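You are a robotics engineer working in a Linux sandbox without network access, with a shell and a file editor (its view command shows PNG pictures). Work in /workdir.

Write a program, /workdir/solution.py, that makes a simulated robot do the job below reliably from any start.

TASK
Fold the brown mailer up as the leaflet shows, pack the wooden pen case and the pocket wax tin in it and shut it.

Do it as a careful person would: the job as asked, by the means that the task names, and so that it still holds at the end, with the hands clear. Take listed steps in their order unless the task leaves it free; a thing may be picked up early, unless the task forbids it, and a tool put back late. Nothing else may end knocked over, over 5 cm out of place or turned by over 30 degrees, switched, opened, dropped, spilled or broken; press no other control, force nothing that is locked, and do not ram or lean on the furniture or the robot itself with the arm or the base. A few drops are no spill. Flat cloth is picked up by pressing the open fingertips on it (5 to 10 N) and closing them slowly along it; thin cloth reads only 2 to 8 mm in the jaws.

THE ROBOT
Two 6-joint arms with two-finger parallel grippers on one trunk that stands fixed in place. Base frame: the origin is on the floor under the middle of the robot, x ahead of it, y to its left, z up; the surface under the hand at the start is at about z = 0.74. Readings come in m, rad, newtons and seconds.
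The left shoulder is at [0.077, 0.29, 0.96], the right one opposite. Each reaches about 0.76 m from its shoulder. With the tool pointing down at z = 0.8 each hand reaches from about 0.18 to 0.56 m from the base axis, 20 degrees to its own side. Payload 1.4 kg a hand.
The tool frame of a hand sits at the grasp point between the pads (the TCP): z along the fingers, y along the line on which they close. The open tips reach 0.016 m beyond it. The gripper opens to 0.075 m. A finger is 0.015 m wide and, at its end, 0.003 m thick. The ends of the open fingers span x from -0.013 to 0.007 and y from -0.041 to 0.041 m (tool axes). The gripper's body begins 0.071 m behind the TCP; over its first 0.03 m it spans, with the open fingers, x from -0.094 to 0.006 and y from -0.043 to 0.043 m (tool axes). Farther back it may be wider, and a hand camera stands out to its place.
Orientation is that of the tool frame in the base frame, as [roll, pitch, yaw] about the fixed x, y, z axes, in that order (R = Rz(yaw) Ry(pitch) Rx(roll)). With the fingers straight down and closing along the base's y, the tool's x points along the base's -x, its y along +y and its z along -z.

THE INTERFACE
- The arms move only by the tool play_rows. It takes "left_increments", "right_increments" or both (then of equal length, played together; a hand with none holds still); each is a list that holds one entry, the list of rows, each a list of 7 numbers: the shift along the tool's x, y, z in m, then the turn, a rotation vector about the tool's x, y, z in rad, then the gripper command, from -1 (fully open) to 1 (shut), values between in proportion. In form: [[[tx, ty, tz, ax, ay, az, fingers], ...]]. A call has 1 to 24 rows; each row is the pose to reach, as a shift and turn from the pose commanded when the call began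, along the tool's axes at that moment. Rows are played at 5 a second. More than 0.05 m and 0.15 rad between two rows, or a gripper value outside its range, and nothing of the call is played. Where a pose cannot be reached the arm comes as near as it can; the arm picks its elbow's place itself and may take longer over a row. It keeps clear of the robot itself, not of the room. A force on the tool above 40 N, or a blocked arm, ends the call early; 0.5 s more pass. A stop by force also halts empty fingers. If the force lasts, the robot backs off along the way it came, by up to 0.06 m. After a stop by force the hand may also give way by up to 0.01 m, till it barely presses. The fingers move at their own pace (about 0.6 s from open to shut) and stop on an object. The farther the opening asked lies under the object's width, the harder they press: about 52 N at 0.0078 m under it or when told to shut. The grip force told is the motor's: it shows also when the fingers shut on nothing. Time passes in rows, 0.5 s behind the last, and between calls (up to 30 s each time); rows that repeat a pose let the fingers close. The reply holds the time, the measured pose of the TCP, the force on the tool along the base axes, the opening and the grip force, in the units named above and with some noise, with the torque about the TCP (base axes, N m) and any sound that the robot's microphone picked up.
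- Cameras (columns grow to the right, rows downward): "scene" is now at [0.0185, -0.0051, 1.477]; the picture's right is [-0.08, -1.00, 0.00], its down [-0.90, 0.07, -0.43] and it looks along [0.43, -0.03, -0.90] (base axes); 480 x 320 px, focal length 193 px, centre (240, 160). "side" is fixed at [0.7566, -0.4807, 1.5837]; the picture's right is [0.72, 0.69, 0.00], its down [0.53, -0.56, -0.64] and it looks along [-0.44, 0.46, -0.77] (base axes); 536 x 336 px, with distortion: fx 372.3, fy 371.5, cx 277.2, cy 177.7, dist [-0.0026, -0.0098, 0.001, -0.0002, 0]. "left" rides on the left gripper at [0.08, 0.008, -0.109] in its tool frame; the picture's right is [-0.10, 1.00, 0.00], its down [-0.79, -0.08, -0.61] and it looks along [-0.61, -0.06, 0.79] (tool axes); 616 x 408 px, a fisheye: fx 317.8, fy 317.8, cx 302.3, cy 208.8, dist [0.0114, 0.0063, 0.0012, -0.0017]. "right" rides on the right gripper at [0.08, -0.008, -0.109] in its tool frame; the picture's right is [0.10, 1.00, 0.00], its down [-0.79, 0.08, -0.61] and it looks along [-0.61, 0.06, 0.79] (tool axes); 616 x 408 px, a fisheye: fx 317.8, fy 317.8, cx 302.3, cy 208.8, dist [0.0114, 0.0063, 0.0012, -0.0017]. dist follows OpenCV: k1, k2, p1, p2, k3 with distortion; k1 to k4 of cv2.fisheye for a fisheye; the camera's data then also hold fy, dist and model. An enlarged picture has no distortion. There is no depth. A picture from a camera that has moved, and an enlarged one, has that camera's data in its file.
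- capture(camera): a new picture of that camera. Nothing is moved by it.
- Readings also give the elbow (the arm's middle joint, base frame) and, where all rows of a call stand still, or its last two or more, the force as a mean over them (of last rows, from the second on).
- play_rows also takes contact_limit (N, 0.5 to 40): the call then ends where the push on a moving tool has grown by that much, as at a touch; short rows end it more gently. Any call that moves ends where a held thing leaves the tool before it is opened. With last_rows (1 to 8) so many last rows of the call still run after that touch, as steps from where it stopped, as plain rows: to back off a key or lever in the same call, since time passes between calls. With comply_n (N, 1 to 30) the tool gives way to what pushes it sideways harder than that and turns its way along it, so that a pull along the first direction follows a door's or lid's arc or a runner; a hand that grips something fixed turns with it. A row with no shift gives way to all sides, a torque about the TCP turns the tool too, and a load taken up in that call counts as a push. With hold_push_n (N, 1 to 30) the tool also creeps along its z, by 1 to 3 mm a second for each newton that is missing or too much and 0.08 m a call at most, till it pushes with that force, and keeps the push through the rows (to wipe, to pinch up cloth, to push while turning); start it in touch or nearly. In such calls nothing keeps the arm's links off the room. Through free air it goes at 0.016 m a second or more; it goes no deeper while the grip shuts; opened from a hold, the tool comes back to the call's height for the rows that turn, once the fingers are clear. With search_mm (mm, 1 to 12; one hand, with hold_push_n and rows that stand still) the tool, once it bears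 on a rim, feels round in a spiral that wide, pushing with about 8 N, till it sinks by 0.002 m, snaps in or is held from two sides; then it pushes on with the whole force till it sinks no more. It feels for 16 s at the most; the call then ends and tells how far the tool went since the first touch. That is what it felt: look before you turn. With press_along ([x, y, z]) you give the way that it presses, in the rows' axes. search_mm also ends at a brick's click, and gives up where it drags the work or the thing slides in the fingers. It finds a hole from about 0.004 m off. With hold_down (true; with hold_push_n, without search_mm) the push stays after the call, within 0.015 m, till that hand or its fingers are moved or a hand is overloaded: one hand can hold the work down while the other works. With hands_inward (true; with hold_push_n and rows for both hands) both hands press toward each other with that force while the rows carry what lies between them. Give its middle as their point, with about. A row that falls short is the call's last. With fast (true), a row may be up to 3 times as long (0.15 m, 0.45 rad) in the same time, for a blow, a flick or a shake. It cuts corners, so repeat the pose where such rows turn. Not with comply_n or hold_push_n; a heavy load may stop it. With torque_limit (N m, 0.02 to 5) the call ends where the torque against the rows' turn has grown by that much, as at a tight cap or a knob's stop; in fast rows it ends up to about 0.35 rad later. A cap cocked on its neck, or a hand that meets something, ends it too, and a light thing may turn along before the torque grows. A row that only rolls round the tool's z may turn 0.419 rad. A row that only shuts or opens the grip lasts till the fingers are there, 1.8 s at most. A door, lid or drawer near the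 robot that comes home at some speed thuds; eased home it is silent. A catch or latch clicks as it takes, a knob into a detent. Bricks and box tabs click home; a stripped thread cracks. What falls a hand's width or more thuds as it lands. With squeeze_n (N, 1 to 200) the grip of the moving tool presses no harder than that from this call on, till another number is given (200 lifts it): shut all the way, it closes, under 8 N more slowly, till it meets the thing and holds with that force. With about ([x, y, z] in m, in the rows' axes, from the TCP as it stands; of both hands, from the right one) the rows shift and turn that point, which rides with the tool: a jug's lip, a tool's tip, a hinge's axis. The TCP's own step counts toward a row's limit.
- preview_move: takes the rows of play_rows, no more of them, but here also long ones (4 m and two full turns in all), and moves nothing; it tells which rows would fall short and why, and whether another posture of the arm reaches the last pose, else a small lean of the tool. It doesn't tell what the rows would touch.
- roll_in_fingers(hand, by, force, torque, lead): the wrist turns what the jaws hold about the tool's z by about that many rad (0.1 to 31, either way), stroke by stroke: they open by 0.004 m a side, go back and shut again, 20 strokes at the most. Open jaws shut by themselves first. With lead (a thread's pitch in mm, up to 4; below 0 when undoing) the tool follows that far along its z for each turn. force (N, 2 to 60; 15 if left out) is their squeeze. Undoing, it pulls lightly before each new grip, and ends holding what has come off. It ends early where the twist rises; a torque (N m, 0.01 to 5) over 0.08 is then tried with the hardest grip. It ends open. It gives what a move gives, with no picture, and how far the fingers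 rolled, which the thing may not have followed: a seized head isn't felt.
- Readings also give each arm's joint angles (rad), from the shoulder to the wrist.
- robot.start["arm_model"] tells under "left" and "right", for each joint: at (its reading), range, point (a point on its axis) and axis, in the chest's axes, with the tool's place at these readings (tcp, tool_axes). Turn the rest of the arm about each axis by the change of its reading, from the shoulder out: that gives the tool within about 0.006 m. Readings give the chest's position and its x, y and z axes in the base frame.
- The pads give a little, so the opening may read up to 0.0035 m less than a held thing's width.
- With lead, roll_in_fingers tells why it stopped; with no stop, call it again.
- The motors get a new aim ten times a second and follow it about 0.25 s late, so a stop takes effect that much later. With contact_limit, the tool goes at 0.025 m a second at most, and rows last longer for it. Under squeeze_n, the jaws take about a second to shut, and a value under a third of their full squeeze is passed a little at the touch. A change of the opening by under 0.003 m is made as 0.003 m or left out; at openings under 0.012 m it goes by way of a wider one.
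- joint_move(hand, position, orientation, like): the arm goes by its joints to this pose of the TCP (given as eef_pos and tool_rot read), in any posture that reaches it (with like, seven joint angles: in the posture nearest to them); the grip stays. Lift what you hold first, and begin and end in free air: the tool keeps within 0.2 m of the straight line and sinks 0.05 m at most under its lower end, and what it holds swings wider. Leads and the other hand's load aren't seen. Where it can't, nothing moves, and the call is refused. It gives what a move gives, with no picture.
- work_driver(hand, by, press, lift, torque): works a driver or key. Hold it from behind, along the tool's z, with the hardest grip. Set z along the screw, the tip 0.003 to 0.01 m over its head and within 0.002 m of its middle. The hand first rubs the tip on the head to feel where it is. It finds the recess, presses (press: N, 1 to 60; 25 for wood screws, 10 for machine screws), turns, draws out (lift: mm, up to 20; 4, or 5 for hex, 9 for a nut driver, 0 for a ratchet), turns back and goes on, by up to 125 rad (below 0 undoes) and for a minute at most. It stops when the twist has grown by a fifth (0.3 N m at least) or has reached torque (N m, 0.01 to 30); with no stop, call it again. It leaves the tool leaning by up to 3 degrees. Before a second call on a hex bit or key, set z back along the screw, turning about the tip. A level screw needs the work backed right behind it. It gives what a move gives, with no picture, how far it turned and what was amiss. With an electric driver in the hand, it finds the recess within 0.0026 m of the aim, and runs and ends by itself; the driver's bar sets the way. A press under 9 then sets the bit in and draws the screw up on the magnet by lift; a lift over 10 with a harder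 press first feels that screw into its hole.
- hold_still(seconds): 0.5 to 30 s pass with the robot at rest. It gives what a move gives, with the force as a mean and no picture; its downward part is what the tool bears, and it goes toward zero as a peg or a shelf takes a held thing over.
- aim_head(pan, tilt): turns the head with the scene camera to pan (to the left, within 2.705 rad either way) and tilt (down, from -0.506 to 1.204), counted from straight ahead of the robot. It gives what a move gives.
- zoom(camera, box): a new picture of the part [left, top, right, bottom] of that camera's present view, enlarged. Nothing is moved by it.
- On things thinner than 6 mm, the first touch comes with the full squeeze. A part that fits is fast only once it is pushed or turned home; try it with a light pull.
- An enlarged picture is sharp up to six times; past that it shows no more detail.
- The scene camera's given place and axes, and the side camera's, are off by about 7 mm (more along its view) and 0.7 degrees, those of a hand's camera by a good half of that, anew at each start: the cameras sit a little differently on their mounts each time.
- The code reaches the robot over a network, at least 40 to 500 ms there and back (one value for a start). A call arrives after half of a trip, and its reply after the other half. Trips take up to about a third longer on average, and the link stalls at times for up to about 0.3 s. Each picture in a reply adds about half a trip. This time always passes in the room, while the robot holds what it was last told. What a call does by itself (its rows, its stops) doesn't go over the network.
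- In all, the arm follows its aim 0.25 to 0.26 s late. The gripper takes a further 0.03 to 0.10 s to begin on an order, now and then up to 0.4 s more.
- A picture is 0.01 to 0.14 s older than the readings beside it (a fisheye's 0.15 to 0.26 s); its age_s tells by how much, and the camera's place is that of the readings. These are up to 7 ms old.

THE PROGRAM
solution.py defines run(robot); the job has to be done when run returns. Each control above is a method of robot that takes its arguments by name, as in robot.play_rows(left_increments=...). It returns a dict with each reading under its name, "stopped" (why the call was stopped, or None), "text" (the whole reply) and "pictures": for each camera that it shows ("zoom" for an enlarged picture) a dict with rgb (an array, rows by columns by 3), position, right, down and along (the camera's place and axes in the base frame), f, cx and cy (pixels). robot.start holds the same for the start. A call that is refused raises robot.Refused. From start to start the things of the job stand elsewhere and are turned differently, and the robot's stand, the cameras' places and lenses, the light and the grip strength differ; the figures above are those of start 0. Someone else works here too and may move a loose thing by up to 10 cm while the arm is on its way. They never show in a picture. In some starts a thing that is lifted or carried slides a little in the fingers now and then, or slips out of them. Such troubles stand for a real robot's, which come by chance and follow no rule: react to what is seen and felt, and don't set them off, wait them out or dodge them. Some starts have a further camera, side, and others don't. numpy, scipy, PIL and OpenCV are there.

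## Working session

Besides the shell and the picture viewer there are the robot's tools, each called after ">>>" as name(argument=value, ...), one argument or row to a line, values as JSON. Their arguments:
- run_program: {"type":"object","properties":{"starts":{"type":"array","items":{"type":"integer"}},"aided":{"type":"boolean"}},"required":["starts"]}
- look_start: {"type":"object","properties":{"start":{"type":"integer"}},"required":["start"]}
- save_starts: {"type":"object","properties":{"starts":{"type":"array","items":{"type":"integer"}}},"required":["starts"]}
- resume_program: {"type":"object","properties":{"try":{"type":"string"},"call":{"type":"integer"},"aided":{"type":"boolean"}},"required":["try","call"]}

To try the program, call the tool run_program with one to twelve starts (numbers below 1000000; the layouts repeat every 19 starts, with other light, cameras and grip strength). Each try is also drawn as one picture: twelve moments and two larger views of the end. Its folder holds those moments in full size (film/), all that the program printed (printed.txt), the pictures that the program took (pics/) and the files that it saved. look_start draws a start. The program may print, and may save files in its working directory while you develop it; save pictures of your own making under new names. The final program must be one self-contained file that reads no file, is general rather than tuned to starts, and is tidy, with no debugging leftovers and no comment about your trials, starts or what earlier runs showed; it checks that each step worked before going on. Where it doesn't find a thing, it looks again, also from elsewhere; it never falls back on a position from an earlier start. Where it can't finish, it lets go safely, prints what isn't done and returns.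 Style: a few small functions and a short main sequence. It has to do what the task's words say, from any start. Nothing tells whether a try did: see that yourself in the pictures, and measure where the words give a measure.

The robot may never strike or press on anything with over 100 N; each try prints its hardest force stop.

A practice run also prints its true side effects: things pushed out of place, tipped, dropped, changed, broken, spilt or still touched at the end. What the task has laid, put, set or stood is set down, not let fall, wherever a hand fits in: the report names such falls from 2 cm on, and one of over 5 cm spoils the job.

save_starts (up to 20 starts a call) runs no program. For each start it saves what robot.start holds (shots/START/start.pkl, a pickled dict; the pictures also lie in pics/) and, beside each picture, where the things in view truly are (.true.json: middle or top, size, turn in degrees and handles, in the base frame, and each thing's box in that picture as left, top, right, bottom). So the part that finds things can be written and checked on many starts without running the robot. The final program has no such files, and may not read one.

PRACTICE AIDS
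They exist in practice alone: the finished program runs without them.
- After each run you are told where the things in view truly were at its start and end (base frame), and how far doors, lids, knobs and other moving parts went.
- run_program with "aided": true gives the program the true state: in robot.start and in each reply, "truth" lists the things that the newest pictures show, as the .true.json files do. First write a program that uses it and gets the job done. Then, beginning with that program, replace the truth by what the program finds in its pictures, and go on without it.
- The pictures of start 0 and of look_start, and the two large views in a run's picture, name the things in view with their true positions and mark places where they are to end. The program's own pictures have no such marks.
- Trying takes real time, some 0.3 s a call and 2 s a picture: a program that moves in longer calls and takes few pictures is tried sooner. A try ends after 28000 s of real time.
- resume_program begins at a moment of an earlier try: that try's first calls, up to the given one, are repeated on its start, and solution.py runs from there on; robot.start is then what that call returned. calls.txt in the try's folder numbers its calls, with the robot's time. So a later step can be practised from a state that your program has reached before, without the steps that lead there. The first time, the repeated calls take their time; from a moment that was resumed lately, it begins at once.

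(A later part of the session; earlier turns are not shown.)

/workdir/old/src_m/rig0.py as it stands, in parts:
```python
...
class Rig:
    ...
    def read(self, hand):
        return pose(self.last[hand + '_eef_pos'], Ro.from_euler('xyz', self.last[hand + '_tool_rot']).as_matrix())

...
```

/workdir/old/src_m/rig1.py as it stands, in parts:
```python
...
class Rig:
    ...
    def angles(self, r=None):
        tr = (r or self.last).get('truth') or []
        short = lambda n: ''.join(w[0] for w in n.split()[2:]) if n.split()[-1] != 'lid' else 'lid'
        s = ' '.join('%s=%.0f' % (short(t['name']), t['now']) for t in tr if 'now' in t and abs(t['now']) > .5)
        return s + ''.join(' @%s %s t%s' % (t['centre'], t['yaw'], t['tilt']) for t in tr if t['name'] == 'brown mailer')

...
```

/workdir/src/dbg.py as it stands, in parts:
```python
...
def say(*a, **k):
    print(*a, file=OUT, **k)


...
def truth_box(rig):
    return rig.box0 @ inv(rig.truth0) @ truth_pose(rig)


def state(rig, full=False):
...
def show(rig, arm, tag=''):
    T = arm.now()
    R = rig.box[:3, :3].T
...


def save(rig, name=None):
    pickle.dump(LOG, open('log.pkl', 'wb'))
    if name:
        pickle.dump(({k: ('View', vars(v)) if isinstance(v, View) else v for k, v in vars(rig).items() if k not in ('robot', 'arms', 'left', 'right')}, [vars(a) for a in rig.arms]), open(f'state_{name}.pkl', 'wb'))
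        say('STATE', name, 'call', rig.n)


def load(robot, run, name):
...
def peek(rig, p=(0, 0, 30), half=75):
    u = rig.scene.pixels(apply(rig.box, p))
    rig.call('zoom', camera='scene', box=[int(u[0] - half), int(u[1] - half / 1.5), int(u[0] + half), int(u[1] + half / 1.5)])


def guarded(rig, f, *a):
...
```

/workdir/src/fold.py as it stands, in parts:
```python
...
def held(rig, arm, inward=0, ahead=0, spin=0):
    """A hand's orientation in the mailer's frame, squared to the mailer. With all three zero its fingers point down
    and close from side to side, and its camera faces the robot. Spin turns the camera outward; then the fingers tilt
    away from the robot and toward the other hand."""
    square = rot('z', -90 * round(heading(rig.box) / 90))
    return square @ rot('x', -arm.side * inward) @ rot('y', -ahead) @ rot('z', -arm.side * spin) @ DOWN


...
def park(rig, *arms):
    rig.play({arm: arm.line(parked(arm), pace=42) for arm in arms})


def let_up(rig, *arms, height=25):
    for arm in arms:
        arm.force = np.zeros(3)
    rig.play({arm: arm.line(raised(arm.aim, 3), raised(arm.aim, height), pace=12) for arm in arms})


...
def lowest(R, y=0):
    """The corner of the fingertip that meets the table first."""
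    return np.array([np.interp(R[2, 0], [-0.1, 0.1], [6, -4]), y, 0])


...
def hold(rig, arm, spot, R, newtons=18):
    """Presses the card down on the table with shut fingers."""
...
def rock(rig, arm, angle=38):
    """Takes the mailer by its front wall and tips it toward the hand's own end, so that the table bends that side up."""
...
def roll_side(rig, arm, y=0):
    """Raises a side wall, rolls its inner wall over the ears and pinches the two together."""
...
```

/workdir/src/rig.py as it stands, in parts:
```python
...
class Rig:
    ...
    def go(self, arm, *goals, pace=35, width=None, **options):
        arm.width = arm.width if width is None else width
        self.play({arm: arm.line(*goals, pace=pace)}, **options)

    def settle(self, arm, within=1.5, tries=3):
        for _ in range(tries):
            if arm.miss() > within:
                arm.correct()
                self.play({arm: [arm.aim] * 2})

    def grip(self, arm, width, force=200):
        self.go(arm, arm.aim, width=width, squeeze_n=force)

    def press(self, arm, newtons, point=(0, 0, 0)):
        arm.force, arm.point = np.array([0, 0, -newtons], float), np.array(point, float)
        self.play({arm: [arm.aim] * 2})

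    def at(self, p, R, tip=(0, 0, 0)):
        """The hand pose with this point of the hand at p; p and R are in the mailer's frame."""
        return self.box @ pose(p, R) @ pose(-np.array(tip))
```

```bash
cd /workdir; cat src/fold.py; cat src/dbg.py
```

```text
# ---------------------------------------------------------------- folding

UP = np.array([0, 0, 1.0])


def held(rig, arm, inward=0, ahead=0, spin=0):
    """A hand's orientation in the mailer's frame, squared to the mailer. With all three zero its fingers point down
    and close from side to side, and its camera faces the robot. Spin turns the camera outward; then the fingers tilt
    away from the robot and toward the other hand."""
    square = rot('z', -90 * round(heading(rig.box) / 90))
    return square @ rot('x', -arm.side * inward) @ rot('y', -ahead) @ rot('z', -arm.side * spin) @ DOWN


def raised(T, mm):
    return pose([0, 0, mm]) @ T


def drawn_back(T, mm):
    return T @ pose([0, 0, -mm])


def parked(arm):
    return pose([290, 400 * arm.side, 930], DOWN)


def park(rig, *arms):
    rig.play({arm: arm.line(parked(arm), pace=42) for arm in arms})


def let_up(rig, *arms, height=25):
    for arm in arms:
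        arm.force = np.zeros(3)
    rig.play({arm: arm.line(raised(arm.aim, 3), raised(arm.aim, height), pace=12) for arm in arms})


def crease_axes(name):
    """A flat panel's crease: its axis, and the level direction that leads from it out across the panel."""
    axis = np.array([*PANELS[name][2], 0.0])
    return axis, np.cross(UP, axis)


def lowest(R, y=0):
    """The corner of the fingertip that meets the table first."""
    return np.array([np.interp(R[2, 0], [-0.1, 0.1], [6, -4]), y, 0])


def pad(R, width, way):
    """The tip of the pad of that finger which lies this way from the other."""
    return np.array([1, width / 2 * np.sign(R[:, 1] @ way), 0])


def on(name, angles, p):
    return apply(folded(name, angles), p)


def drag(rig, goal):
    """Slides the flat blank toward this pose under one fingertip of each hand."""
    centre = np.array([0, 20, 3])
    turn = (heading(goal) - heading(rig.box) + 180) % 360 - 180
    shift = apply(goal, centre) - apply(rig.box, centre)
    share = min(1, 52 / (abs(turn) + 1e-6), 130 / (np.linalg.norm(shift) + 1e-6))
    turn, shift = 1.15 * share * turn, 1.15 * share * shift

    def tip(arm, u):
        spin = rot('z', (u - 0.5) * turn)
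        return pose(apply(rig.box, centre) + u * shift + spin @ [0, 108 * arm.side, 0],
                    rot('z', (u - 0.5) * turn / 2) @ rot('x', -18 * arm.side) @ rot('z', -50 * arm.side) @ DOWN)

    for arm in rig.arms:
        arm.width = 0
    rig.play({arm: arm.line(raised(tip(arm, 0), 60), raised(tip(arm, 0), 12), pace=42) for arm in rig.arms})
    rig.play({arm: arm.line(tip(arm, 0), pace=6) for arm in rig.arms})
    for arm in rig.arms:
        arm.force = -5 * UP
    paths = {}
    for arm in rig.arms:
        path = [tip(arm, u) for u in np.linspace(0, 1, 16)]
        lag = 20 * unit(path[-1][:3, 3] - path[-2][:3, 3])
        paths[arm] = path[:1] + path + [pose(lag * u) @ path[-1] for u in (0.35, 0.7, 1, 1, 0.5, 0)]
    rig.play(paths)
    for arm in rig.arms: show(rig, arm, 'dragged')
    let_up(rig, *rig.arms)


def pry(rig, arm, name, edge, R, lean=45, newtons=26, squeeze=16):
    """Lifts a flat flap. One fingertip presses the card down beyond the crease; the other stands on the table, grips
    the flap's edge and takes it up as the hand leans in."""
    axis, out = crease_axes(name)
    R = rot(axis, -3.5) @ R
    tip = lowest(R, -37 * np.sign(R[:, 1] @ out))
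    spot = np.array([*edge, 0]) - 68 * out
    rig.go(arm, rig.at(spot + 70 * UP, R, tip), rig.at(spot + 12 * UP, R, tip), width=75, squeeze_n=squeeze)
    rig.settle(arm); show(rig, arm, 'over')
    rig.go(arm, rig.at(spot + 3 * UP, R, tip), pace=5)
    rig.press(arm, newtons / 2, tip * [1, -0.3, 1])
    rig.press(arm, newtons, tip * [1, 0.25, 1]); show(rig, arm, 'pressed')
    rig.grip(arm, 0, squeeze); show(rig, arm, 'gripped')
    for share in (0.5, 0.75):
        rig.press(arm, newtons, tip * [1, share, 1])
    if arm.opening < 52:
        raise Trouble('missed the edge')
    arm.point = tip = tip * [1, arm.opening / 75, 1]
    p = apply(inv(rig.box) @ arm.aim, tip)
    rig.go(arm, *[rig.at(p, rot(axis, a) @ R, tip) for a in np.linspace(0, lean, 13)[1:]]); show(rig, arm, 'lean')
    if arm.opening < 42:
        raise Trouble('lost the edge')
    rig.grip(arm, min(arm.opening + 10, 75))
    rig.press(arm, 3, tip)
    let_up(rig, arm, height=50); show(rig, arm, 'open')


def hold(rig, arm, spot, R, newtons=18):
    """Presses the card down on the table with shut fingers."""
    tip = lowest(R)
    T = rig.at([*spot, 14], R, tip)
    rig.go(arm, raised(T, 110), T, width=0)
    rig.settle(arm, 2)
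    rig.go(arm, raised(T, -10), pace=5)
    rig.press(arm, newtons, tip); show(rig, arm, 'hold')


def push(rig, name, angles, spot, R, newtons, off=0):
    """A row in which the shut fingertips push on this spot of a panel's outer face."""
    M = folded(name, {**rig.angles, **angles})
    p = apply(M, [*spot, -2.5 - off])
    return rig.at([*p[:2], max(p[2], 6)], R), newtons * (rig.box @ M)[:3, 2]


def trace(rig, arm, rows, parts=4, tag=''):
    for part in np.array_split(np.arange(len(rows)), parts):
        rig.play({arm: [rows[i] for i in part]}); show(rig, arm, tag)


def bearing(rig, arm, name):
    """The angle to which the fingertips have pushed this wall."""
    axis, out = crease_axes(name)
    p = apply(inv(rig.box), arm.now()[:3, 3]) - [*PANELS[name][1], 1.5]
    return np.degrees(np.arctan2(p[2], p @ out))


def overbend(rig, arm, name, row, target, give):
    """Leans on a wall till it has reached the target, and stays there while the crease sets."""
    newtons = 9
    for _ in range(6):
        rig.play({arm: [row(target, newtons)] * 2}); show(rig, arm, 'bend %.0f %.0f' % (newtons, bearing(rig, arm, name)))
        short = target - bearing(rig, arm, name)
        if short < 1.5:
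            break
        newtons = min(newtons + short / give, 26)
    rig.play({arm: [row(target, 0.7 * newtons)]})
    rig.call('hold_still', seconds=10); show(rig, arm, 'dwell')


def crease_front(rig, arm, x, target=146):
    """The fingers slide under the pried front wall and fold it far over, so that it springs back to upright."""
    def row(a, newtons=0, r=46):
        R = held(rig, arm, np.interp(a, [35, 130], [58, 30]), 5)
        return push(rig, 'front', {'front': a}, (x, -57.5 - r), R, newtons)

    rig.go(arm, raised(row(0, r=80)[0], 70), row(0, r=80)[0], width=0)
    rig.settle(arm); show(rig, arm, 'before')
    rig.go(arm, row(0, r=42)[0], pace=10); show(rig, arm, 'under')
    trace(rig, arm, [row(a, min(a / 6, 7)) for a in np.linspace(12, target, 24)], 2, 'front')
    overbend(rig, arm, 'front', row, target, 1.2)
    trace(rig, arm, [row(a) for a in np.linspace(target, 60, 10)], 1, 'out')
    rig.go(arm, pose(-rig.box[:3, 1] * 30) @ raised(arm.aim, 40), pace=20)


def crease_back(rig, arm, x, target=146):
    """The fingers slide under the pried tuck and lift the lid, then fold the back wall far over."""
    def lift(a, y=215, newtons=2.0):
        R = held(rig, arm, np.interp(a, [20, 100], [58, 45]), 5)
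        return push(rig, 'lid', {'back': a, 'lid': min(a / 3, 9)}, (x, y), R, newtons)

    def row(a, newtons=0):
        R = held(rig, arm, np.interp(a, [80, 150], [58, 35]), 5)
        return push(rig, 'back', {'back': a}, (x, 57.5 + 46), R, newtons)

    rig.go(arm, raised(lift(0, 305)[0], 70), lift(0, 305)[0], width=0)
    rig.settle(arm); show(rig, arm, 'before')
    rig.go(arm, lift(0, 262)[0], pace=10); show(rig, arm, 'under')
    trace(rig, arm, [lift(a, np.interp(a, [3, 30], [255, 200])) for a in np.linspace(3, 105, 20)], 2, 'lid')
    trace(rig, arm, [lift(a, 200, 0) for a in np.linspace(95, 25, 9)], 1, 'out')
    rig.go(arm, row(35)[0], pace=15); show(rig, arm, 'under')
    trace(rig, arm, [row(a, np.interp(a, [45, 100, 140], [0, 6, 9])) for a in np.linspace(40, target, 22)], 3, 'back')
    overbend(rig, arm, 'back', row, target, 0.6)
    show(rig, rig.other(arm))
    trace(rig, arm, [row(a) for a in np.linspace(target, 55, 12)], 1, 'out')
    rig.go(arm, pose(rig.box[:3, 1] * 100) @ arm.aim); show(rig, arm, 'away')


def carry(rig, goal):
    """Takes the mailer by its front wall and slides it toward this pose, as far as one grip allows."""
    plans = []
    for arm in rig.arms:
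        for u in (-1, 1):
            grip = pose([30 * u, -57.5, 35], rot('z', 90 + 90 * u) @ DOWN)
            path = [B @ grip for B in [rig.box] + steps(rig.box, goal, 12, 5)]
            room = np.minimum.accumulate([margin(arm.side, T) for T in path])
            n = (room > 0.1).sum()
            plans.append((n + min(room[n - 1], 0.9), arm, path[:n], grip))
    _, arm, path, grip = max(plans, key=lambda plan: plan[0])
    rig.go(arm, raised(path[0], 140), raised(path[0], 45), width=45)
    rig.go(arm, path[0], pace=15)
    rig.grip(arm, 0, 30); show(rig, arm, 'gripped')
    rig.go(arm, *[raised(T, 4) for T in path], path[-1]); show(rig, arm, 'carried')
    rig.settle(arm, 3)
    rig.grip(arm, 40)
    rig.box = path[-1] @ inv(grip)
    let_up(rig, arm, height=60); show(rig, arm, 'left')
    rig.go(arm, raised(arm.aim, 80))
    park(rig, arm)


def turn_ear(rig, arm, wall, target=150):
    """Pushes an ear round into the box, so far that it springs back to square."""
    name, v = f'{arm.name} {wall} ear', 1 if wall == 'back' else -1

    def row(a, newtons=0):
        u = np.interp(a, [80, 150], [0, 1])
        R = held(rig, arm, *((55 - 5 * u, 25, 45 * u) if wall == 'back' else (36 + 10 * u, 24 - 30 * u, 85)))
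        return push(rig, name, {name: a}, (139 * arm.u, np.interp(a, [0, 70], [72, 84]) * v), R, newtons)

    start = pose(rig.box[:3, 1] * (37 + 12 * v) * v) @ row(0)[0]
    rig.go(arm, raised(drawn_back(start, 70), 70), drawn_back(start, 70), start, width=0); show(rig, arm, 'before')
    rig.settle(arm, 3); show(rig, arm, 'settled')
    rig.go(arm, row(0)[0], pace=15)
    trace(rig, arm, [row(a, 1.5) for a in np.linspace(5, target, 18)], 3, 'ear')
    show(rig, arm, 'in')
    rig.call('hold_still', seconds=3); show(rig, arm, 'dwell')
    trace(rig, arm, [row(a) for a in np.linspace(target, 45, 9)], 1, 'out')
    rig.go(arm, drawn_back(arm.aim, 70), raised(drawn_back(arm.aim, 70), 70)); show(rig, arm, 'away')


def rock(rig, arm, angle=38):
    """Takes the mailer by its front wall and tips it toward the hand's own end, so that the table bends that side up."""
    grip = pose([30 * arm.u, -57.5, 28], held(rig, arm, 5, 0, 90))
    path = [rig.box @ about(np.array([100.7 * arm.u, 0, 0]), 'y', a * arm.u) @ grip for a in np.linspace(0, angle, 8)]
    rig.go(arm, raised(path[0], 150), raised(path[0], 50), width=45)
    rig.go(arm, path[0], pace=15)
    rig.grip(arm, 0); show(rig, arm, 'gripped')
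    rig.play({arm: [(T, -3 * UP) for T in path + path[-1:] * 4]}); show(rig, arm, 'tipped')
    rig.play({arm: [(T, 0 * UP) for T in path[::-1]]}); show(rig, arm, 'back')
    rig.settle(arm, 2)
    rig.grip(arm, 40)
    rig.go(arm, raised(path[0], 60), raised(path[0], 130), pace=20); show(rig, arm, 'left')


def right_back(rig, arm):
    """Nudges the lid's wing from behind till the back wall stands upright."""
    name, R = arm.name + ' wing', held(rig, arm, 58, 0)
    rows = [push(rig, name, {'back': a}, (125 * arm.u, 185), R, 0)[0] for a in np.linspace(rig.angles['back'] - 10, 94, 8)]
    rig.go(arm, raised(drawn_back(rows[0], 70), 40), drawn_back(rows[0], 70), rows[0], width=0); show(rig, arm, 'behind')
    rig.go(arm, *rows, pace=12)
    rig.settle(arm, 2); show(rig, arm, 'upright')
    rig.go(arm, rows[-3], drawn_back(rows[-3], 80)); show(rig, arm, 'away')


def roll_side(rig, arm, y=0):
    """Raises a side wall, rolls its inner wall over the ears and pinches the two together."""
    end, inward = arm.name, np.array([-arm.u, 0, 0])

    def row(a, newtons=0, x=213):
        over = np.interp(a, [0, 115, 270], [0, 25, 180])
        top = min(0.65 * over, 90)
        R = held(rig, arm, np.interp(a, [20, 115, 180], [58, 35, 0]), np.interp(a, [20, 115], [5, 25]))
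        M = folded(end + ' inner', {end + ' outer': a - over, end + ' top': top, end + ' inner': over - top})
        p = apply(M, [x * arm.u, y, 0])
        width = np.interp(a, [70, 115, 185, 205, 235, 262], [0, 72, 72, 66, 36, 19])
        return rig.at([*p[:2], max(p[2], 6)], R, pad(R, width, inward)), newtons * (rig.box @ M)[:3, 2], width

    rig.go(arm, raised(row(0, x=250)[0], 70), row(0, x=250)[0], width=0)
    rig.settle(arm); show(rig, arm, 'before')
    rig.go(arm, row(0)[0], pace=10); show(rig, arm, 'under')
    trace(rig, arm, [row(a, np.interp(a, [0, 30, 100, 130], [0, 2, 2, 4.5])) for a in np.linspace(6, 185, 36)], 3, 'up')
    save(rig, 'over' + end)
    trace(rig, arm, [row(a, 4.5)[:1] + (-4 * UP, row(a)[2]) for a in np.linspace(190, 262, 12)], 4, 'down')
    rig.grip(arm, 0, 40); show(rig, arm, 'pinched')
    rig.press(arm, 0)
    rig.grip(arm, 35); show(rig, arm, 'open')
    let_up(rig, arm, height=62); show(rig, arm, 'away')
    save(rig, 'rolled' + end)
    R = held(rig, arm, 10, 20, 0)
    rig.go(arm, rig.at([96.5 * arm.u, 0, 76], R, lowest(R)), width=0, squeeze_n=200)
    rig.settle(arm, 1)
    rig.go(arm, rig.at([96.5 * arm.u, 0, 65], R, lowest(R)), pace=5)
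    for newtons in (5, 10, 16, 22, 28):
        rig.press(arm, newtons, lowest(R)); show(rig, arm, 'top')
    let_up(rig, arm, height=70); show(rig, arm, 'away')
import pickle, time, glob
OUT = open('out.txt', 'w', buffering=1)
np.set_printoptions(precision=1, suppress=True, linewidth=220)
LOG = []
NAMES = {'front wall': 'front', 'back wall': 'back', 'lid': 'lid', 'tuck flap': 'tuck'}
for _e in ('left', 'right'):
    NAMES.update({f'{_e} {a}': f'{_e} {b}' for a, b in [('front ear', 'front ear'), ('back ear', 'back ear'), ('outer wall', 'outer'), ('wall top', 'top'), ('inner wall', 'inner'), ('lid wing', 'wing')]})


def say(*a, **k):
    print(*a, file=OUT, **k)


_call = Rig.call


def _logged(self, control, **kw):
    r = _call(self, control, **kw)
    self.n = getattr(self, 'n', 0) + 1
    self.last = {k: v for k, v in r.items() if k != 'pictures'} if 'left_eef_pos' in r else {**getattr(self, 'last', {}), 'truth': r.get('truth')}
    if not hasattr(self, 'tr'): self.tr, self.things = {}, {}
    self.fresh = set()
    for t in r.get('truth') or []:
        self.things[t['name']] = t
        if 'now' in t:
            self.tr[NAMES[t['name'][13:]]] = t['now']; self.fresh.add(NAMES[t['name'][13:]])
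    for l in r['text'].split('\n'):
        if 'out of reach' in l or 'sound' in l or 'heard' in l or 'click' in l: say(self.n, '!!', l[:300])
    extra = set(r) - getattr(self, 'keys', set(r)) - {'truth'}; self.keys = getattr(self, 'keys', set()) | set(r)
    extra = {k for k in extra if 'mean force' not in k and 'times' not in k}
    if extra: say(self.n, 'KEYS', {k: r[k] for k in extra})
    if r.get('stopped'): say(self.n, 'STOPPED', r['stopped'])
    if r.get('pictures'):
        LOG.append(dict(n=self.n, control=control, kw=kw, pictures=r['pictures'], tr=dict(self.tr), fresh=set(self.fresh), things=dict(self.things), box=self.box.copy(), angles=dict(self.angles),
                        arms=[dict(vars(a)) for a in self.arms], extra={k: getattr(self, k) for k in ('head', 'truth0', 'box0') if hasattr(self, k)}))
    return r


Rig.call = _logged


def short(n):
    return ''.join(w[0] for w in n.split()) if ' ' in n else n


def truth_pose(rig):
    t = rig.things['brown mailer']
    return pose([t['centre'][0] * 1000, t['centre'][1] * 1000, TABLE], rot('z', t['yaw']))


def truth_box(rig):
    return rig.box0 @ inv(rig.truth0) @ truth_pose(rig)


def state(rig, full=False):
    if not rig.things: return ''
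    d = inv(rig.box) @ truth_box(rig) if hasattr(rig, 'box0') else np.eye(4)
    t = rig.things['brown mailer']
    if not hasattr(rig, 'told') or full: rig.told = {}
    news = {k: v for k, v in rig.tr.items() if abs(v - rig.told.get(k, 0)) > 1.4}
    rig.told.update(news)
    return ' '.join('%s%s%.0f' % (short(k), '=' if k in rig.fresh else '~', v) for k, v in news.items()) + ' box%+.0f,%+.0f,%+.0f' % (d[0, 3], d[1, 3], heading(d)) + (' tilt%d' % t['tilt'] if t['tilt'] else '')


def fmt(v):
    return ','.join('%d' % round(x) for x in v)


def show(rig, arm, tag=''):
    T = arm.now()
    R = rig.box[:3, :3].T
    say(rig.n, tag, arm.name[0], fmt(apply(inv(rig.box), T[:3, 3])), 'e', fmt(R @ (T - arm.aim)[:3, 3]),
        'F', fmt(R @ rig.last[arm.name + '_wrist_force']), 'w%.0f g%.0f' % (arm.opening, rig.last[arm.name + '_grip_force']), state(rig))


def save(rig, name=None):
    pickle.dump(LOG, open('log.pkl', 'wb'))
    if name:
        pickle.dump(({k: ('View', vars(v)) if isinstance(v, View) else v for k, v in vars(rig).items() if k not in ('robot', 'arms', 'left', 'right')}, [vars(a) for a in rig.arms]), open(f'state_{name}.pkl', 'wb'))
        say('STATE', name, 'call', rig.n)


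def load(robot, run, name):
    rig = Rig(robot)
    d, arms = pickle.load(open(glob.glob(f'/workdir/runs/{run:03d}_*/state_{name}.pkl')[0], 'rb'))
    for k, v in d.items():
        if isinstance(v, tuple) and len(v) == 2 and isinstance(v[0], str) and v[0] == 'View':
            d[k] = View.__new__(View); vars(d[k]).update(v[1])
    vars(rig).update(d)
    for a, v in zip(rig.arms, arms): vars(a).update(v)
    return rig


def peek(rig, p=(0, 0, 30), half=75):
    u = rig.scene.pixels(apply(rig.box, p))
    rig.call('zoom', camera='scene', box=[int(u[0] - half), int(u[1] - half / 1.5), int(u[0] + half), int(u[1] + half / 1.5)])


def guarded(rig, f, *a):
    try:
        f(rig, *a)
    except Trouble as e:
        say('TROUBLE', e)
    except Exception:
        import traceback; say('\n'.join(l[:150] for l in traceback.format_exc().split('\n') if '~~' not in l and '^^' not in l))
    say(state(rig, True))
    save(rig, "end")
```

```bash
cd /workdir; for f in e5 e8 e9 e10 e11; do echo "#### $f"; cat src/$f.py; done; cat mk.sh last.sh pics.sh dev.py chk.py t2.py; ./last.sh | tail -40
```

```text
#### e5
def begin(rig):
    park(rig, *rig.arms)
    rig.call('aim_head', pan=0, tilt=1.1)
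    rig.scene = View(rig.call('capture', camera='scene')['pictures']['scene'])
    rig.box, score = find_blank(rig.scene)
    surveys = []
    for arm in rig.arms:
        surveys.append(survey(rig, arm))
        park(rig, arm)
    calibrate(rig, surveys)
    rig.scene.T = rig.box @ fit_rim(rig.scene, inv(find_blank(rig.scene)[0]) @ rig.scene.T, (3, 3), slide, 3)[0]
    if rig.things: rig.box0, rig.truth0 = rig.box, truth_pose(rig)
    for arm in rig.arms: say(arm.zero * 1000, arm.mount[:3, 3])
    save(rig, 'cal')


def main(rig):
    begin(rig)
    L, R = rig.arms
    drag(rig, pose([410, 0, TABLE], rot('z', -90)), {'left': (-130, 0), 'right': (130, 0)})
    park(rig, R)
    rig.go(L, rig.at([-110, 60, 110], held(L, 10, 10)), width=75)
    say(refind_flat(rig, L), state(rig))
    save(rig, 'placed')
    pry(rig, L, (-88, 85), 72, held(L, 0, 15), 42)
    hand_view(rig, L); say(state(rig))
    save(rig, 'pried')


def run(robot):
    guarded(Rig(robot), main)
#### e8
def main(rig):
    b, a = rig.arms
    goal = pose([380, -70, TABLE])
    for k in range(5):
        rig.box = truth_box(rig); d = inv(goal) @ rig.box
        say('ROUND', d[:2, 3], heading(d))
        if abs(heading(d)) < 5 and np.linalg.norm(d[:2, 3]) < 20: break
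        drag(rig, goal)
    park(rig, a, b); peek(rig, half=110)
    rig.box = truth_box(rig)
    save(rig, 'R')
    pry(rig, b, 'tuck', (20, 287), held(rig, b, 0, 25))
    park(rig, b)
    pry(rig, a, 'front', (30, -119), held(rig, a, 0, 25))
    rig.go(a, raised(parked(a), 0))
    rig.box = truth_box(rig)
    hold(rig, b, (-10, 35), held(rig, b, 45, 5))
    save(rig, 'held')
    crease_front(rig, a, 30)
    save(rig, 'front')
    crease_back(rig, b, -20)
    let_up(rig, a, height=10)
    rig.go(a, pose([0, -100, 80]) @ a.aim, pace=15)
    park(rig, a, b); peek(rig, half=110); say(state(rig))


def run(robot):
    guarded(load(robot, 16, 'cal'), main)
#### e9
def main(rig):
    b, a = rig.arms
    crease_front(rig, a, 25)
    let_up(rig, b, height=90); park(rig, b)
    rig.box = truth_box(rig)
    hold(rig, a, (35, -12), held(rig, a, 30, 5), 20)
    save(rig, 'front')
    crease_back(rig, b, -20)
    let_up(rig, a, height=10)
    rig.go(a, drawn_back(a.aim, 90), pace=25)
    park(rig, a, b); peek(rig, half=80); say(state(rig))
    rig.box = truth_box(rig)
    save(rig, 'back')
    goal = pose([390, 0, TABLE], rot('z', -90))
    for k in range(3):
        carry(rig, goal); peek(rig, half=80)
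        rig.box = truth_box(rig); d = inv(goal) @ rig.box
        say('ROUND', d[:2, 3], heading(d))
        if abs(heading(d)) < 5 and np.linalg.norm(d[:2, 3]) < 15: break


def run(robot):
    guarded(load(robot, 30, 'held'), main)
#### e10
def main(rig):
    arm, other = rig.arms
    def T(lean, z=14): return rig.at([97.3 * arm.u, 0, z], held(rig, arm, -lean, 22, 0))
    rig.go(arm, T(0, 80), T(0), pace=12, width=35); rig.settle(arm)
    rig.grip(arm, 0, 20); show(rig, arm, 'pinched')
    for n in (8, 15, 22):
        rig.press(arm, n); show(rig, arm, 'press')
    for a in (5, 10, 15):
        rig.go(arm, T(a)); show(rig, arm, 'lean')
    rig.press(arm, 0); show(rig, arm, 'eased')
    rig.go(arm, T(0)); show(rig, arm, 'straight')
    rig.grip(arm, 35); show(rig, arm, 'open')
    let_up(rig, arm, height=68); show(rig, arm, 'away')
    R = held(rig, arm, 10, 20, 0)
    rig.go(arm, rig.at([95 * arm.u, 0, 76], R, lowest(R)), width=0, squeeze_n=200)
    rig.settle(arm, 1)
    rig.go(arm, rig.at([95 * arm.u, 0, 65], R, lowest(R)), pace=5)
    for newtons in (8, 16, 22, 28):
        rig.press(arm, newtons, lowest(R)); show(rig, arm, 'top'); say(rig.last['text'].split('\n')[:2]) if newtons == 28 else 0
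    let_up(rig, arm, height=70); show(rig, arm, 'away')
    park(rig, arm); peek(rig, half=60)


def run(robot):
    guarded(load(robot, 42, 'rolledleft'), main)
#### e11
def pry2(rig, arm, name, edge, R, lean=45, newtons=24, squeeze=11, tilt=-2.5, span=69.5):
    axis, out = crease_axes(name)
    R = rot(axis, tilt) @ R
    tip = lowest(R, -37 * np.sign(R[:, 1] @ out))
    spot = np.array([*edge, 0]) - span * out
    def tell(tag):
        T = inv(rig.box) @ arm.now()
        ends = [apply(T, lowest(R, s * arm.opening / 2 * np.sign(R[:, 1] @ out))) - [*edge, 0] for s in (-1, 1)]
        say(tag, 'in %.1f,%.1f out %.1f,%.1f' % (ends[0] @ out, ends[0][2], ends[1] @ out, ends[1][2]), 'w%.1f' % arm.opening, 'g%.1f' % rig.last[arm.name + '_grip_force'], 'F', fmt(rig.last[arm.name + '_wrist_force']), state(rig))
    rig.go(arm, rig.at(spot + 70 * UP, R, tip), rig.at(spot + 12 * UP, R, tip), width=75, squeeze_n=squeeze)
    rig.settle(arm)
    rig.go(arm, rig.at(spot + 3 * UP, R, tip), pace=5)
    rig.press(arm, newtons / 2, tip * [1, -0.3, 1])
    rig.press(arm, newtons, tip * [1, 0.25, 1]); tell('pressed')
    rig.grip(arm, 0, squeeze); tell('gripped')
    for share in (0.5, 0.75):
        rig.press(arm, newtons, tip * [1, share, 1])
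    arm.point = tip = tip * [1, arm.opening / 75, 1]
    p = apply(inv(rig.box) @ arm.aim, tip)
    for a in np.arange(0, lean, 7.5):
        rig.go(arm, rig.at(p, rot(axis, a + 3.75) @ R, tip), rig.at(p, rot(axis, a + 7.5) @ R, tip)); tell('lean%d' % (a + 7.5))
    rig.grip(arm, min(arm.opening + 10, 75))
    rig.press(arm, 3, tip)
    let_up(rig, arm, height=50); tell('open')


def main(rig):
    L, R = rig.arms
    pry2(rig, L, 'left inner', (-228.6, 0), held(rig, L, 0, 25))
    park(rig, L)
    rig.box = truth_box(rig)
    pry2(rig, R, 'right inner', (228.6, 0), held(rig, R, 0, 25), squeeze=18, newtons=28, tilt=-4)


def run(robot):
    guarded(load(robot, 16, 'cal'), main)
#!/bin/bash
cd /workdir/src; out=/workdir/solution.py; : > $out
for f in geo kin cam box flat rig calib fold $(cat ../extra.txt 2>/dev/null) "$@"; do cat $f.py >> $out; printf '\n\n' >> $out; done
python3 -m py_compile $out
#!/bin/bash
cd /workdir; d=$(ls -d runs/* | sort -V | tail -1); echo $d; cat $d/out.txt
#!/bin/bash
# pics.sh cols scale n [pattern]: montage of the last n pictures of the last run
cd /workdir; d=$(ls -d runs/* | sort -V | tail -1); python3 mont.py my/a.png $1 $2 $(ls $d/pics/*$4.png | sort -V | tail -$3)
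import sys,json,glob,pickle,os,time
for f in ('geo','kin','cam','box','flat'): exec(open(f'/workdir/src/{f}.py').read())
np.set_printoptions(precision=1,suppress=True,linewidth=200)
def loadpic(p):
    p=p.replace('.png','')
    d=json.load(open(p+'.json')); d['rgb']=cv2.imread(p+'.png')[:,:,::-1].copy(); return d
for f in ('rig','calib','fold'): exec(open(f'/workdir/src/{f}.py').read())
class FakeArm:
    def __init__(s,name): s.name,s.side,s.u=name,SIDE[name],-SIDE[name]
L,R=FakeArm('left'),FakeArm('right')
def BOX(x,y=0,yaw=-90): return pose([x,y,TABLE],rot('z',yaw))
"""Offline clearance checks: hand model (fingertip frame, mm) against the panels, the table and the platform."""
exec(open('/workdir/dev.py').read())
from scipy.spatial import ConvexHull
SECT=[(0,-5,2.5),(-25,-26,7.5),(-55,-56,17),(-73,-94,24),(-87,-94,27)]
def boxpts(x,y,z): return np.array([(a,b,c) for a in x for b in y for c in z],float)
def hand_pieces(w):
    P={}
    for s in (1,-1):
        sec=[boxpts((x,7),(s*w/2,s*(w/2+t)),(z,)) for z,x,t in SECT]
        P['tip%+d'%s]=np.vstack(sec[:2]); P['mid%+d'%s]=np.vstack(sec[1:3]); P['base%+d'%s]=np.vstack(sec[2:])
    P['rail']=boxpts((-94,6),(-48,48),(-87,-117))
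    P['wrist']=np.array([(-44+33*np.cos(a),33*np.sin(a),z) for a in np.arange(12)*np.pi/6 for z in (-117,-215)])
    P['cam']=apply(pose([80,0,-125],rot('y',-38)),boxpts((-21,21),(-21,21),(-24,2)))
    P['stalk']=boxpts((-10,75),(-12,12),(-135,-160))
    return P
_H={}
def hulls(w):
    w=round(w)
    if w not in _H: _H[w]={k:(v,np.unique(ConvexHull(v).equations.round(5),axis=0)) for k,v in hand_pieces(w).items()}
    return _H[w]
def fill(poly,step=3):
    poly=np.array(poly,np.float32); out=[]
    for a,b in zip(poly,np.roll(poly,-1,0)): out+=[a+(b-a)*u for u in np.linspace(0,1,int(np.linalg.norm(b-a)/2)+2)]
    lo,hi=poly.min(0),poly.max(0)
    out+=[(x,y) for x in np.arange(lo[0],hi[0],step) for y in np.arange(lo[1],hi[1],step) if cv2.pointPolygonTest(poly,(float(x),float(y)),False)>0]
    return np.c_[np.array(out),np.full(len(out),1.5)]
PP={k:fill(v[3]) for k,v in PANELS.items()}
def sh(n): return ''.join(w[0] for w in n.split()) if ' ' in n else n
def clear(T,w,angles,box=None):
    """{(panel, piece): clearance}; T is the hand pose in the mailer's frame."""
    out={}; H=hulls(w)
    for n,P in PP.items():
        Q=apply(inv(T)@folded(n,angles),P)
        for k,(v,E) in H.items(): out[sh(n),k]=(Q@E[:,:3].T+E[:,3]).max(1).min()-1.5
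    for k,(v,E) in H.items():
        out['table',k]=apply(T,v)[:,2].min()
        if box is not None:
            W=apply(box@T,v); out['platform',k]=np.max([W[:,0]-160,W[:,2]-890,865-W[:,2]],0).min()
    return out
def report(arm,seq,box,lim=8,skip=(),tag=''):
    """seq: (T, width, angles) triples. Prints the least reach margin and the clearances under lim."""
    worst={}; m=[]
    for i,(T,w,a) in enumerate(seq):
        m.append(min(margin(arm.side,b@T) for b in (box if isinstance(box,list) else [box])))
        for (p,k),d in clear(T,w,a,box[0] if isinstance(box,list) else box).items():
            if (p,k[:3]) in skip or (p,) in skip or k[:3] in skip: continue
            if d<worst.get(p,(lim,))[0]: worst[p]=(d,k,i)
    print(tag,'m%.2f@%d'%(min(m),np.argmin(m)),' '.join('%s:%s%+.0f@%d'%(p,k,d,i) for p,(d,k,i) in worst.items()))
def around(x,y=0,dx=20,dy=30,da=5): return [BOX(x+a,y+b,-90+c) for a in (-dx,dx) for b in (-dy,dy) for c in (-da,da)]
def at(p,R,tip=(0,0,0)): return pose(p,R)@pose(-np.array(tip,float))
def which(arm,T):
    q=joints(arm.side,T); m=np.minimum(q-Q_LOW,Q_HIGH-q); m[2]=min(m[2],q[2]-.3); return 'j%d%s'%(m.argmin()+1,'-' if q[m.argmin()]<(Q_LOW+Q_HIGH)[m.argmin()]/2 else '+')
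def report(arm,seq,box,lim=8,skip=(),tag=''):
    worst={}; m=[]; box=box if isinstance(box,list) else [box]
    for i,(T,w,a) in enumerate(seq):
        m.append(min((margin(arm.side,b@T),i,which(arm,b@T)) for b in box))
        for (p,k),d in clear(T,w,a,box[0]).items():
            if (p,k[:3]) in skip or p in skip or k[:3] in skip: continue
            if d<worst.get(p,(lim,))[0]: worst[p]=(d,k,i)
    print(tag,'m%.2f@%d%s'%min(m),' '.join('%s:%s%+.0f@%d'%(p,k,d,i) for p,(d,k,i) in worst.items()))
def outer_tip(Rr,w,direction): return np.array([0,w/2*np.sign(Rr[:,1]@direction),0])
exec(open('/workdir/chk.py').read())
class RG: box=BOX(385); angles={}
rg=RG()
base={'front':88,'back':86,'lid':-20,'tuck':16}
def score(name,e,ori,r=40,z=22,extra={},arm=L,w=0):
    sgn=1 if 'back' in name else -1
    ang={**base,**extra,name:e}
    p=on(name,ang,[-(97.3+r),sgn*(57.5+z),-2.5])
    T=pose(p,held(rg,arm,*ori))
    c=clear(T,w,ang,rg.box)
    own=min(d for (pn,k),d in c.items() if pn==sh(name) and k[:3]!='tip')
    owntip=min(d for (pn,k),d in c.items() if pn==sh(name) and k[:3]=='tip')
    oth=min((d,pn,k) for (pn,k),d in c.items() if pn!=sh(name))
    m=min(margin(arm.side,b@T) for b in around(385,0,15,15,4))
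    return own,owntip,oth,m
if __name__=='__main__':
  for name,extra in (('left back ear',{'left front ear':-17}),('left front ear',{'left back ear':85})):
    res=[]
    for i in (20,35,50,62):
      for a in (-15,0,15,30):
        for s in (0,45,90):
            v=[score(name,e,(i,a,s),extra=extra) for e in (-30,20,70,110,150)]
            res.append(((i,a,s),[min(x[0]+4,x[1]*2+10,x[2][0],x[3]*60) for x in v],v))
    print(name)
    for o,sc,v in sorted(res,key=lambda r:-min(r[1]))[:6]: print(o,np.round(sc),[(x[2][1]) for x in v])
    for k in range(5): print(' e',k,[(o,round(sc[k])) for o,sc,v in sorted(res,key=lambda r:-r[1][k])[:7]])
runs/043_start1
260 pinched l -99,4,15 e -1,4,1 F 0,-2,0 w9 g16 li=111 box+0,+1,-1
261 press l -100,2,14 e -2,2,0 F 0,1,10 w9 g17  box+0,+1,-1
262 press l -100,2,13 e -3,2,-1 F 1,0,18 w9 g18 li=105 lt=75 box+0,+1,-1
263 !! heard: click, click
263 KEYS {'heard': 'click, click'}
263 press l -102,-1,10 e -5,-1,-4 F -1,-2,25 w9 g20 li=100 lt=81 box+0,+1,-1
264 lean l -99,0,9 e -1,0,-5 F -6,-2,22 w10 g21  box+0,+1,-1
265 lean l -101,-1,8 e -3,-1,-6 F -10,-1,23 w14 g24  box+0,+1,-1
266 KEYS {'the left forearm leant on something, up to 11 N': ''}
266 lean l -101,-2,7 e -4,-2,-7 F -11,-3,20 w16 g23  box+0,+1,-1
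267 KEYS {'the left forearm leant on something, up to 8 N': ''}
267 eased l -101,1,9 e -4,1,-5 F -5,1,-3 w16 g23  box+0,+1,-1
268 KEYS {'the left forearm leant on something, up to 7 N': ''}
268 straight l -99,0,9 e -2,0,-5 F 5,5,-1 w9 g15  box+0,+0,-0
269 open l -99,-1,9 e -2,-1,-5 F -1,0,0 w35 g0  box+0,+0,-0
270 away l -100,0,85 e -3,0,3 F 0,-2,-3 w35 g0  box+0,+0,-0
276 top l -98,0,65 e -2,-6,-2 F -2,-3,16 w0 g42 li=98 box+0,+0,-0
277 top l -98,-1,64 e -2,-6,-3 F -1,-3,24 w0 g43 li=86 lt=94 box+0,+0,-0
278 top l -100,-4,59 e -5,-10,-8 F -1,-3,28 w0 g42  box+0,+0,-0
279 top l -101,-5,58 e -6,-10,-9 F -2,-3,35 w0 g43  box+0,+0,-0
['time: 531.4', 'left_eef_pos: [0.3698, 0.1114, 0.8099]']
280 away l -90,0,140 e 5,-6,3 F 0,-1,-3 w0 g43  box+0,+0,-0
li=86 rfe=85 lt~93 lfe=90 lo=90 rbe=86 lbe=90 front=88 back=91 lid=-20 tuck~16 box+0,+0,-0
STATE end call 282
```

```bash
cd /workdir; ls runs | tail -8; ls runs/043_start1; ls runs/043_start1/pics | tail; cat shots/1/pics/*scene*.true.json | head -c 3500
```

```text
036_start1
037_start1
038_start1
039_start1
040_start1
041_start1
042_start1
043_start1
calls.txt
film
film.png
log.pkl
out.txt
pics
printed.txt
solution.py
state_end.pkl
334_zoom.json
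334_zoom.png
{"time_s": 0.0, "things": [{"name": "brown mailer", "centre": [0.46, -0.001, 0.741], "size": [0.201, 0.115, 0.003], "yaw": -90.0, "tilt": 0, "foot_top_z": [0.74, 0.743], "box": [204, 108, 260, 138]}, {"name": "wooden pen case", "centre": [0.541, -0.45, 0.749], "size": [0.15, 0.036, 0.018], "yaw": -139.0, "tilt": 0, "foot_top_z": [0.74, 0.758], "box": [327, 83, 366, 113]}, {"name": "brown mailer inside", "top": [0.464, -0.001, 0.743], "size": [0.157, 0.088], "yaw": -90.0}, {"name": "pocket wax tin", "centre": [0.59, 0.239, 0.749], "size": [0.051, 0.051, 0.018], "yaw": 50.0, "tilt": 0, "foot_top_z": [0.74, 0.758], "box": [160, 89, 174, 103]}, {"name": "brown mailer left inner wall", "centre": [0.46, 0.197, 0.741], "handles": [[0.46, 0.219, 0.741]], "moves": "turns", "axis": [1.0, 0.0, 0.0], "pivot": [0.46, 0.167, 0.741], "now": 0.0, "shut_open": [90.0, 0.0], "box": [168, 113, 186, 139]}, {"name": "brown mailer left wall top", "centre": [0.46, 0.164, 0.741], "moves": "turns", "axis": [1.0, 0.0, 0.0], "pivot": [0.46, 0.16, 0.741], "now": 0.0, "shut_open": [90.0, 0.0], "box": [185, 113, 188, 139]}, {"name": "brown mailer left front ear", "centre": [0.373, 0.121, 0.741], "handles": [[0.377, 0.141, 0.741]], "moves": "turns", "axis": [1.0, 0.0, 0.0], "pivot": [0.371, 0.096, 0.741], "now": -0.0, "shut_open": [90.0, 0.0], "box": [190, 139, 205, 153]}, {"name": "brown mailer right inner wall", "centre": [0.46, -0.2, 0.741], "handles": [[0.46, -0.222, 0.741]], "moves": "turns", "axis": [-1.0, 0.0, 0.0], "pivot": [0.46, -0.17, 0.741], "now": 0.0, "shut_open": [90.0, 0.0], "box": [275, 108, 294, 133]}, {"name": "brown mailer left outer wall", "centre": [0.46, 0.13, 0.741], "moves": "turns", "axis": [1.0, 0.0, 0.0], "pivot": [0.46, 0.099, 0.741], "now": -0.0, "shut_open":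 [90.0, 0.0], "box": [187, 111, 204, 140]}]}
```

View /workdir/runs/043_start1/pics/334_zoom.png

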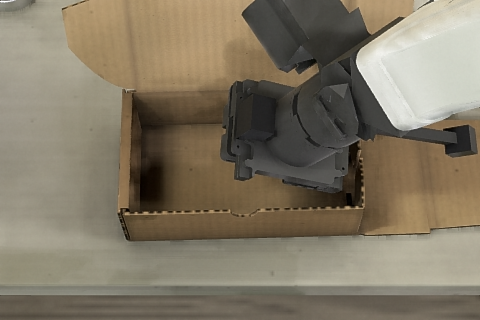

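```bash
cd /workdir; cat runs/042_start1/out.txt; tail -30 runs/042_start1/solution.py; cat runs/040_start1/out.txt | head -20
```

```text
243 before l -250,0,5 e 0,-1,-2 F 1,1,2 w0 g44  box+1,+1,-1
244 under l -212,0,7 e 1,-1,1 F -3,2,-3 w0 g43  box+1,+1,-1
245 up l -163,1,97 e 4,0,5 F -3,4,-2 w0 g44 li=5 lt=6 lo=54 box+1,+1,-1
246 up l -99,-3,91 e 7,-4,2 F -3,-4,0 w72 g0 li=14 lt=26 lfe=90 lo=90 box+1,+1,-1
247 up l -85,-3,56 e 1,-4,-8 F 0,0,4 w72 g1 li=12 lt=94 lo=86 box+1,+1,-1
STATE overleft call 247
248 down l -83,-3,44 e 3,-4,-5 F 0,1,4 w66 g0 li=29 lt=90 box+1,+1,-1
249 down l -79,-2,30 e 5,-2,-5 F 0,1,3 w48 g1 li=34 lt=98 lo=89 box+0,+1,-1
250 down l -89,-1,21 e -1,-2,-3 F 1,1,6 w30 g1 li=57 box+0,+1,-1
251 down l -94,-1,21 e 2,-2,1 F 1,1,8 w20 g20 li=86 lt=81 back=91 box+1,+1,-1
252 KEYS {'right_mean force': [-2.7, -3.1, 24.82], 'left_mean force': [0.68, -0.9, 6.89]}
252 pinched l -98,-1,20 e -3,-2,1 F 1,0,5 w9 g32 li=109 lt=71 front=87 box+1,+1,-1
254 open l -98,7,23 e -2,6,4 F 0,-1,-2 w35 g0 lt=69 box+1,+1,-1
255 away l -100,5,83 e -4,4,2 F -1,-1,-3 w35 g0  box+1,+1,-1
STATE rolledleft call 255
261 top l -98,4,67 e -1,-2,0 F 2,0,8 w0 g44  box+0,+1,-1
262 top l -99,4,67 e -2,-2,0 F 1,-3,14 w0 g44  box+0,+1,-1
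263 top l -99,3,66 e -2,-3,-1 F -1,-1,21 w0 g44  box+0,+1,-1
264 top l -101,0,62 e -5,-6,-5 F 0,-1,26 w0 g44  box+0,+1,-1
265 top l -102,-1,61 e -5,-6,-6 F -1,-3,33 w0 g44  box+0,+1,-1
266 away l -95,7,139 e 2,2,2 F 0,-1,-3 w0 g44  box+0,+1,-1
268 KEYS {'4.00 times; it has an f, cx and cy of its own': ''}
 box+0,+1,-1
li=109 rfe=85 lt~69 lfe=90 lo=90 rbe=86 lbe=90 front=87 back=91 lid=-20 tuck~16 box+0,+1,-1
STATE end call 268
    for a, v in zip(rig.arms, arms): vars(a).update(v)
    return rig


def peek(rig, p=(0, 0, 30), half=75):
    u = rig.scene.pixels(apply(rig.box, p))
    rig.call('zoom', camera='scene', box=[int(u[0] - half), int(u[1] - half / 1.5), int(u[0] + half), int(u[1] + half / 1.5)])


def guarded(rig, f, *a):
    try:
        f(rig, *a)
    except Trouble as e:
        say('TROUBLE', e)
    except Exception:
        import traceback; say('\n'.join(l[:150] for l in traceback.format_exc().split('\n') if '~~' not in l and '^^' not in l))
    say(state(rig, True))
    save(rig, "end")


def main(rig):
    L, R = rig.arms
    roll_side(rig, L)
    park(rig, L); peek(rig, half=60); say(state(rig))


def run(robot):
    guarded(load(robot, 40, 'upright'), main)


234 behind l -124,136,101 e 1,-3,6 F 0,1,0 w0 g43 back=78 box+1,+1,-1
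238 upright l -125,81,126 e 0,1,3 F 1,-6,1 w0 g43 back=92 lid=-17 lw=5 box+1,+1,-1
239 away l -195,101,163 e -2,3,2 F 3,-8,0 w0 g43 lid=-20 lw=1 box+1,+1,-1
STATE upright call 239
242 before l -223,1,50 e 0,0,1 F 4,-4,1 w0 g44  box+1,+1,-1
243 under l -196,0,34 e 0,-1,0 F -2,1,3 w0 g44  box+1,+1,-1
Traceback (most recent call last):
  File "solution.py", line 853, in guarded
    f(rig, *a)
  File "solution.py", line 867, in main
    roll_side(rig, L)
  File "solution.py", line 746, in roll_side
    trace(rig, arm, [row(a, np.interp(a, [0, 30, 100, 130], [0, 2, 2, 4.5])) for a in np.linspace(6, 185, 36)], 3, 'up')
  File "solution.py", line 602, in trace
    rig.play({arm: [rows[i] for i in part]}); show(rig, arm, tag)
  File "solution.py", line 393, in play
    reply = self.call('play_rows', **increments, **options)
  File "solution.py", line 773, in _logged
    r = _call(self, control, **kw)
  File "solution.py", line 369, in call
```

```bash
cd /workdir; python3 - <<'E'
s=open('src/fold.py').read()
i=s.index("    rig.grip(arm, 0, 40); show(rig, arm, 'pinched')")
s=s[:i]+'''    rig.grip(arm, 0, 20); show(rig, arm, 'pinched')
    for newtons in (10, 16, 22, 26):
        rig.press(arm, newtons); show(rig, arm, 'press')
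        if 'click' in str(rig.last.get('heard')):
            break
    rig.press(arm, 0)
    rig.grip(arm, 35); show(rig, arm, 'open')
    let_up(rig, arm, height=62); show(rig, arm, 'away')
    save(rig, 'rolled' + end)
    R = held(rig, arm, 10, 20, 0)
    rig.go(arm, rig.at([94.5 * arm.u, 0, 76], R, lowest(R)), width=0, squeeze_n=200)
    rig.settle(arm, 1)
    rig.go(arm, rig.at([94.5 * arm.u, 0, 65], R, lowest(R)), pace=5)
    for newtons in (8, 16):
        rig.press(arm, newtons, lowest(R)); show(rig, arm, 'top')
    let_up(rig, arm, height=70); show(rig, arm, 'away')
'''
open('src/fold.py','w').write(s)
E
cat > src/e10.py <<'E'
def main(rig):
    L, R = rig.arms
    let_up(rig, R, height=90)
    rig.box = truth_box(rig)
    rock(rig, R)
    park(rig, R); peek(rig, half=60)
    rig.box = truth_box(rig); rig.angles.update(rig.tr); say(state(rig, True))
    hold(rig, L, (-40, 0), held(rig, L, 15, 10, 90))
    save(rig, 'held')
    roll_side(rig, R)
    let_up(rig, L, height=90)
    park(rig, L, R); peek(rig, half=60)


def run(robot):
    guarded(load(robot, 43, 'end'), main)
E
./mk.sh dbg e10; tail -5 runs/043_start1/calls.txt
```

```text
278 530.3 s play_rows
279 531.4 s play_rows
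280 533.9 s play_rows
281 536.4 s play_rows
282 536.5 s zoom
```

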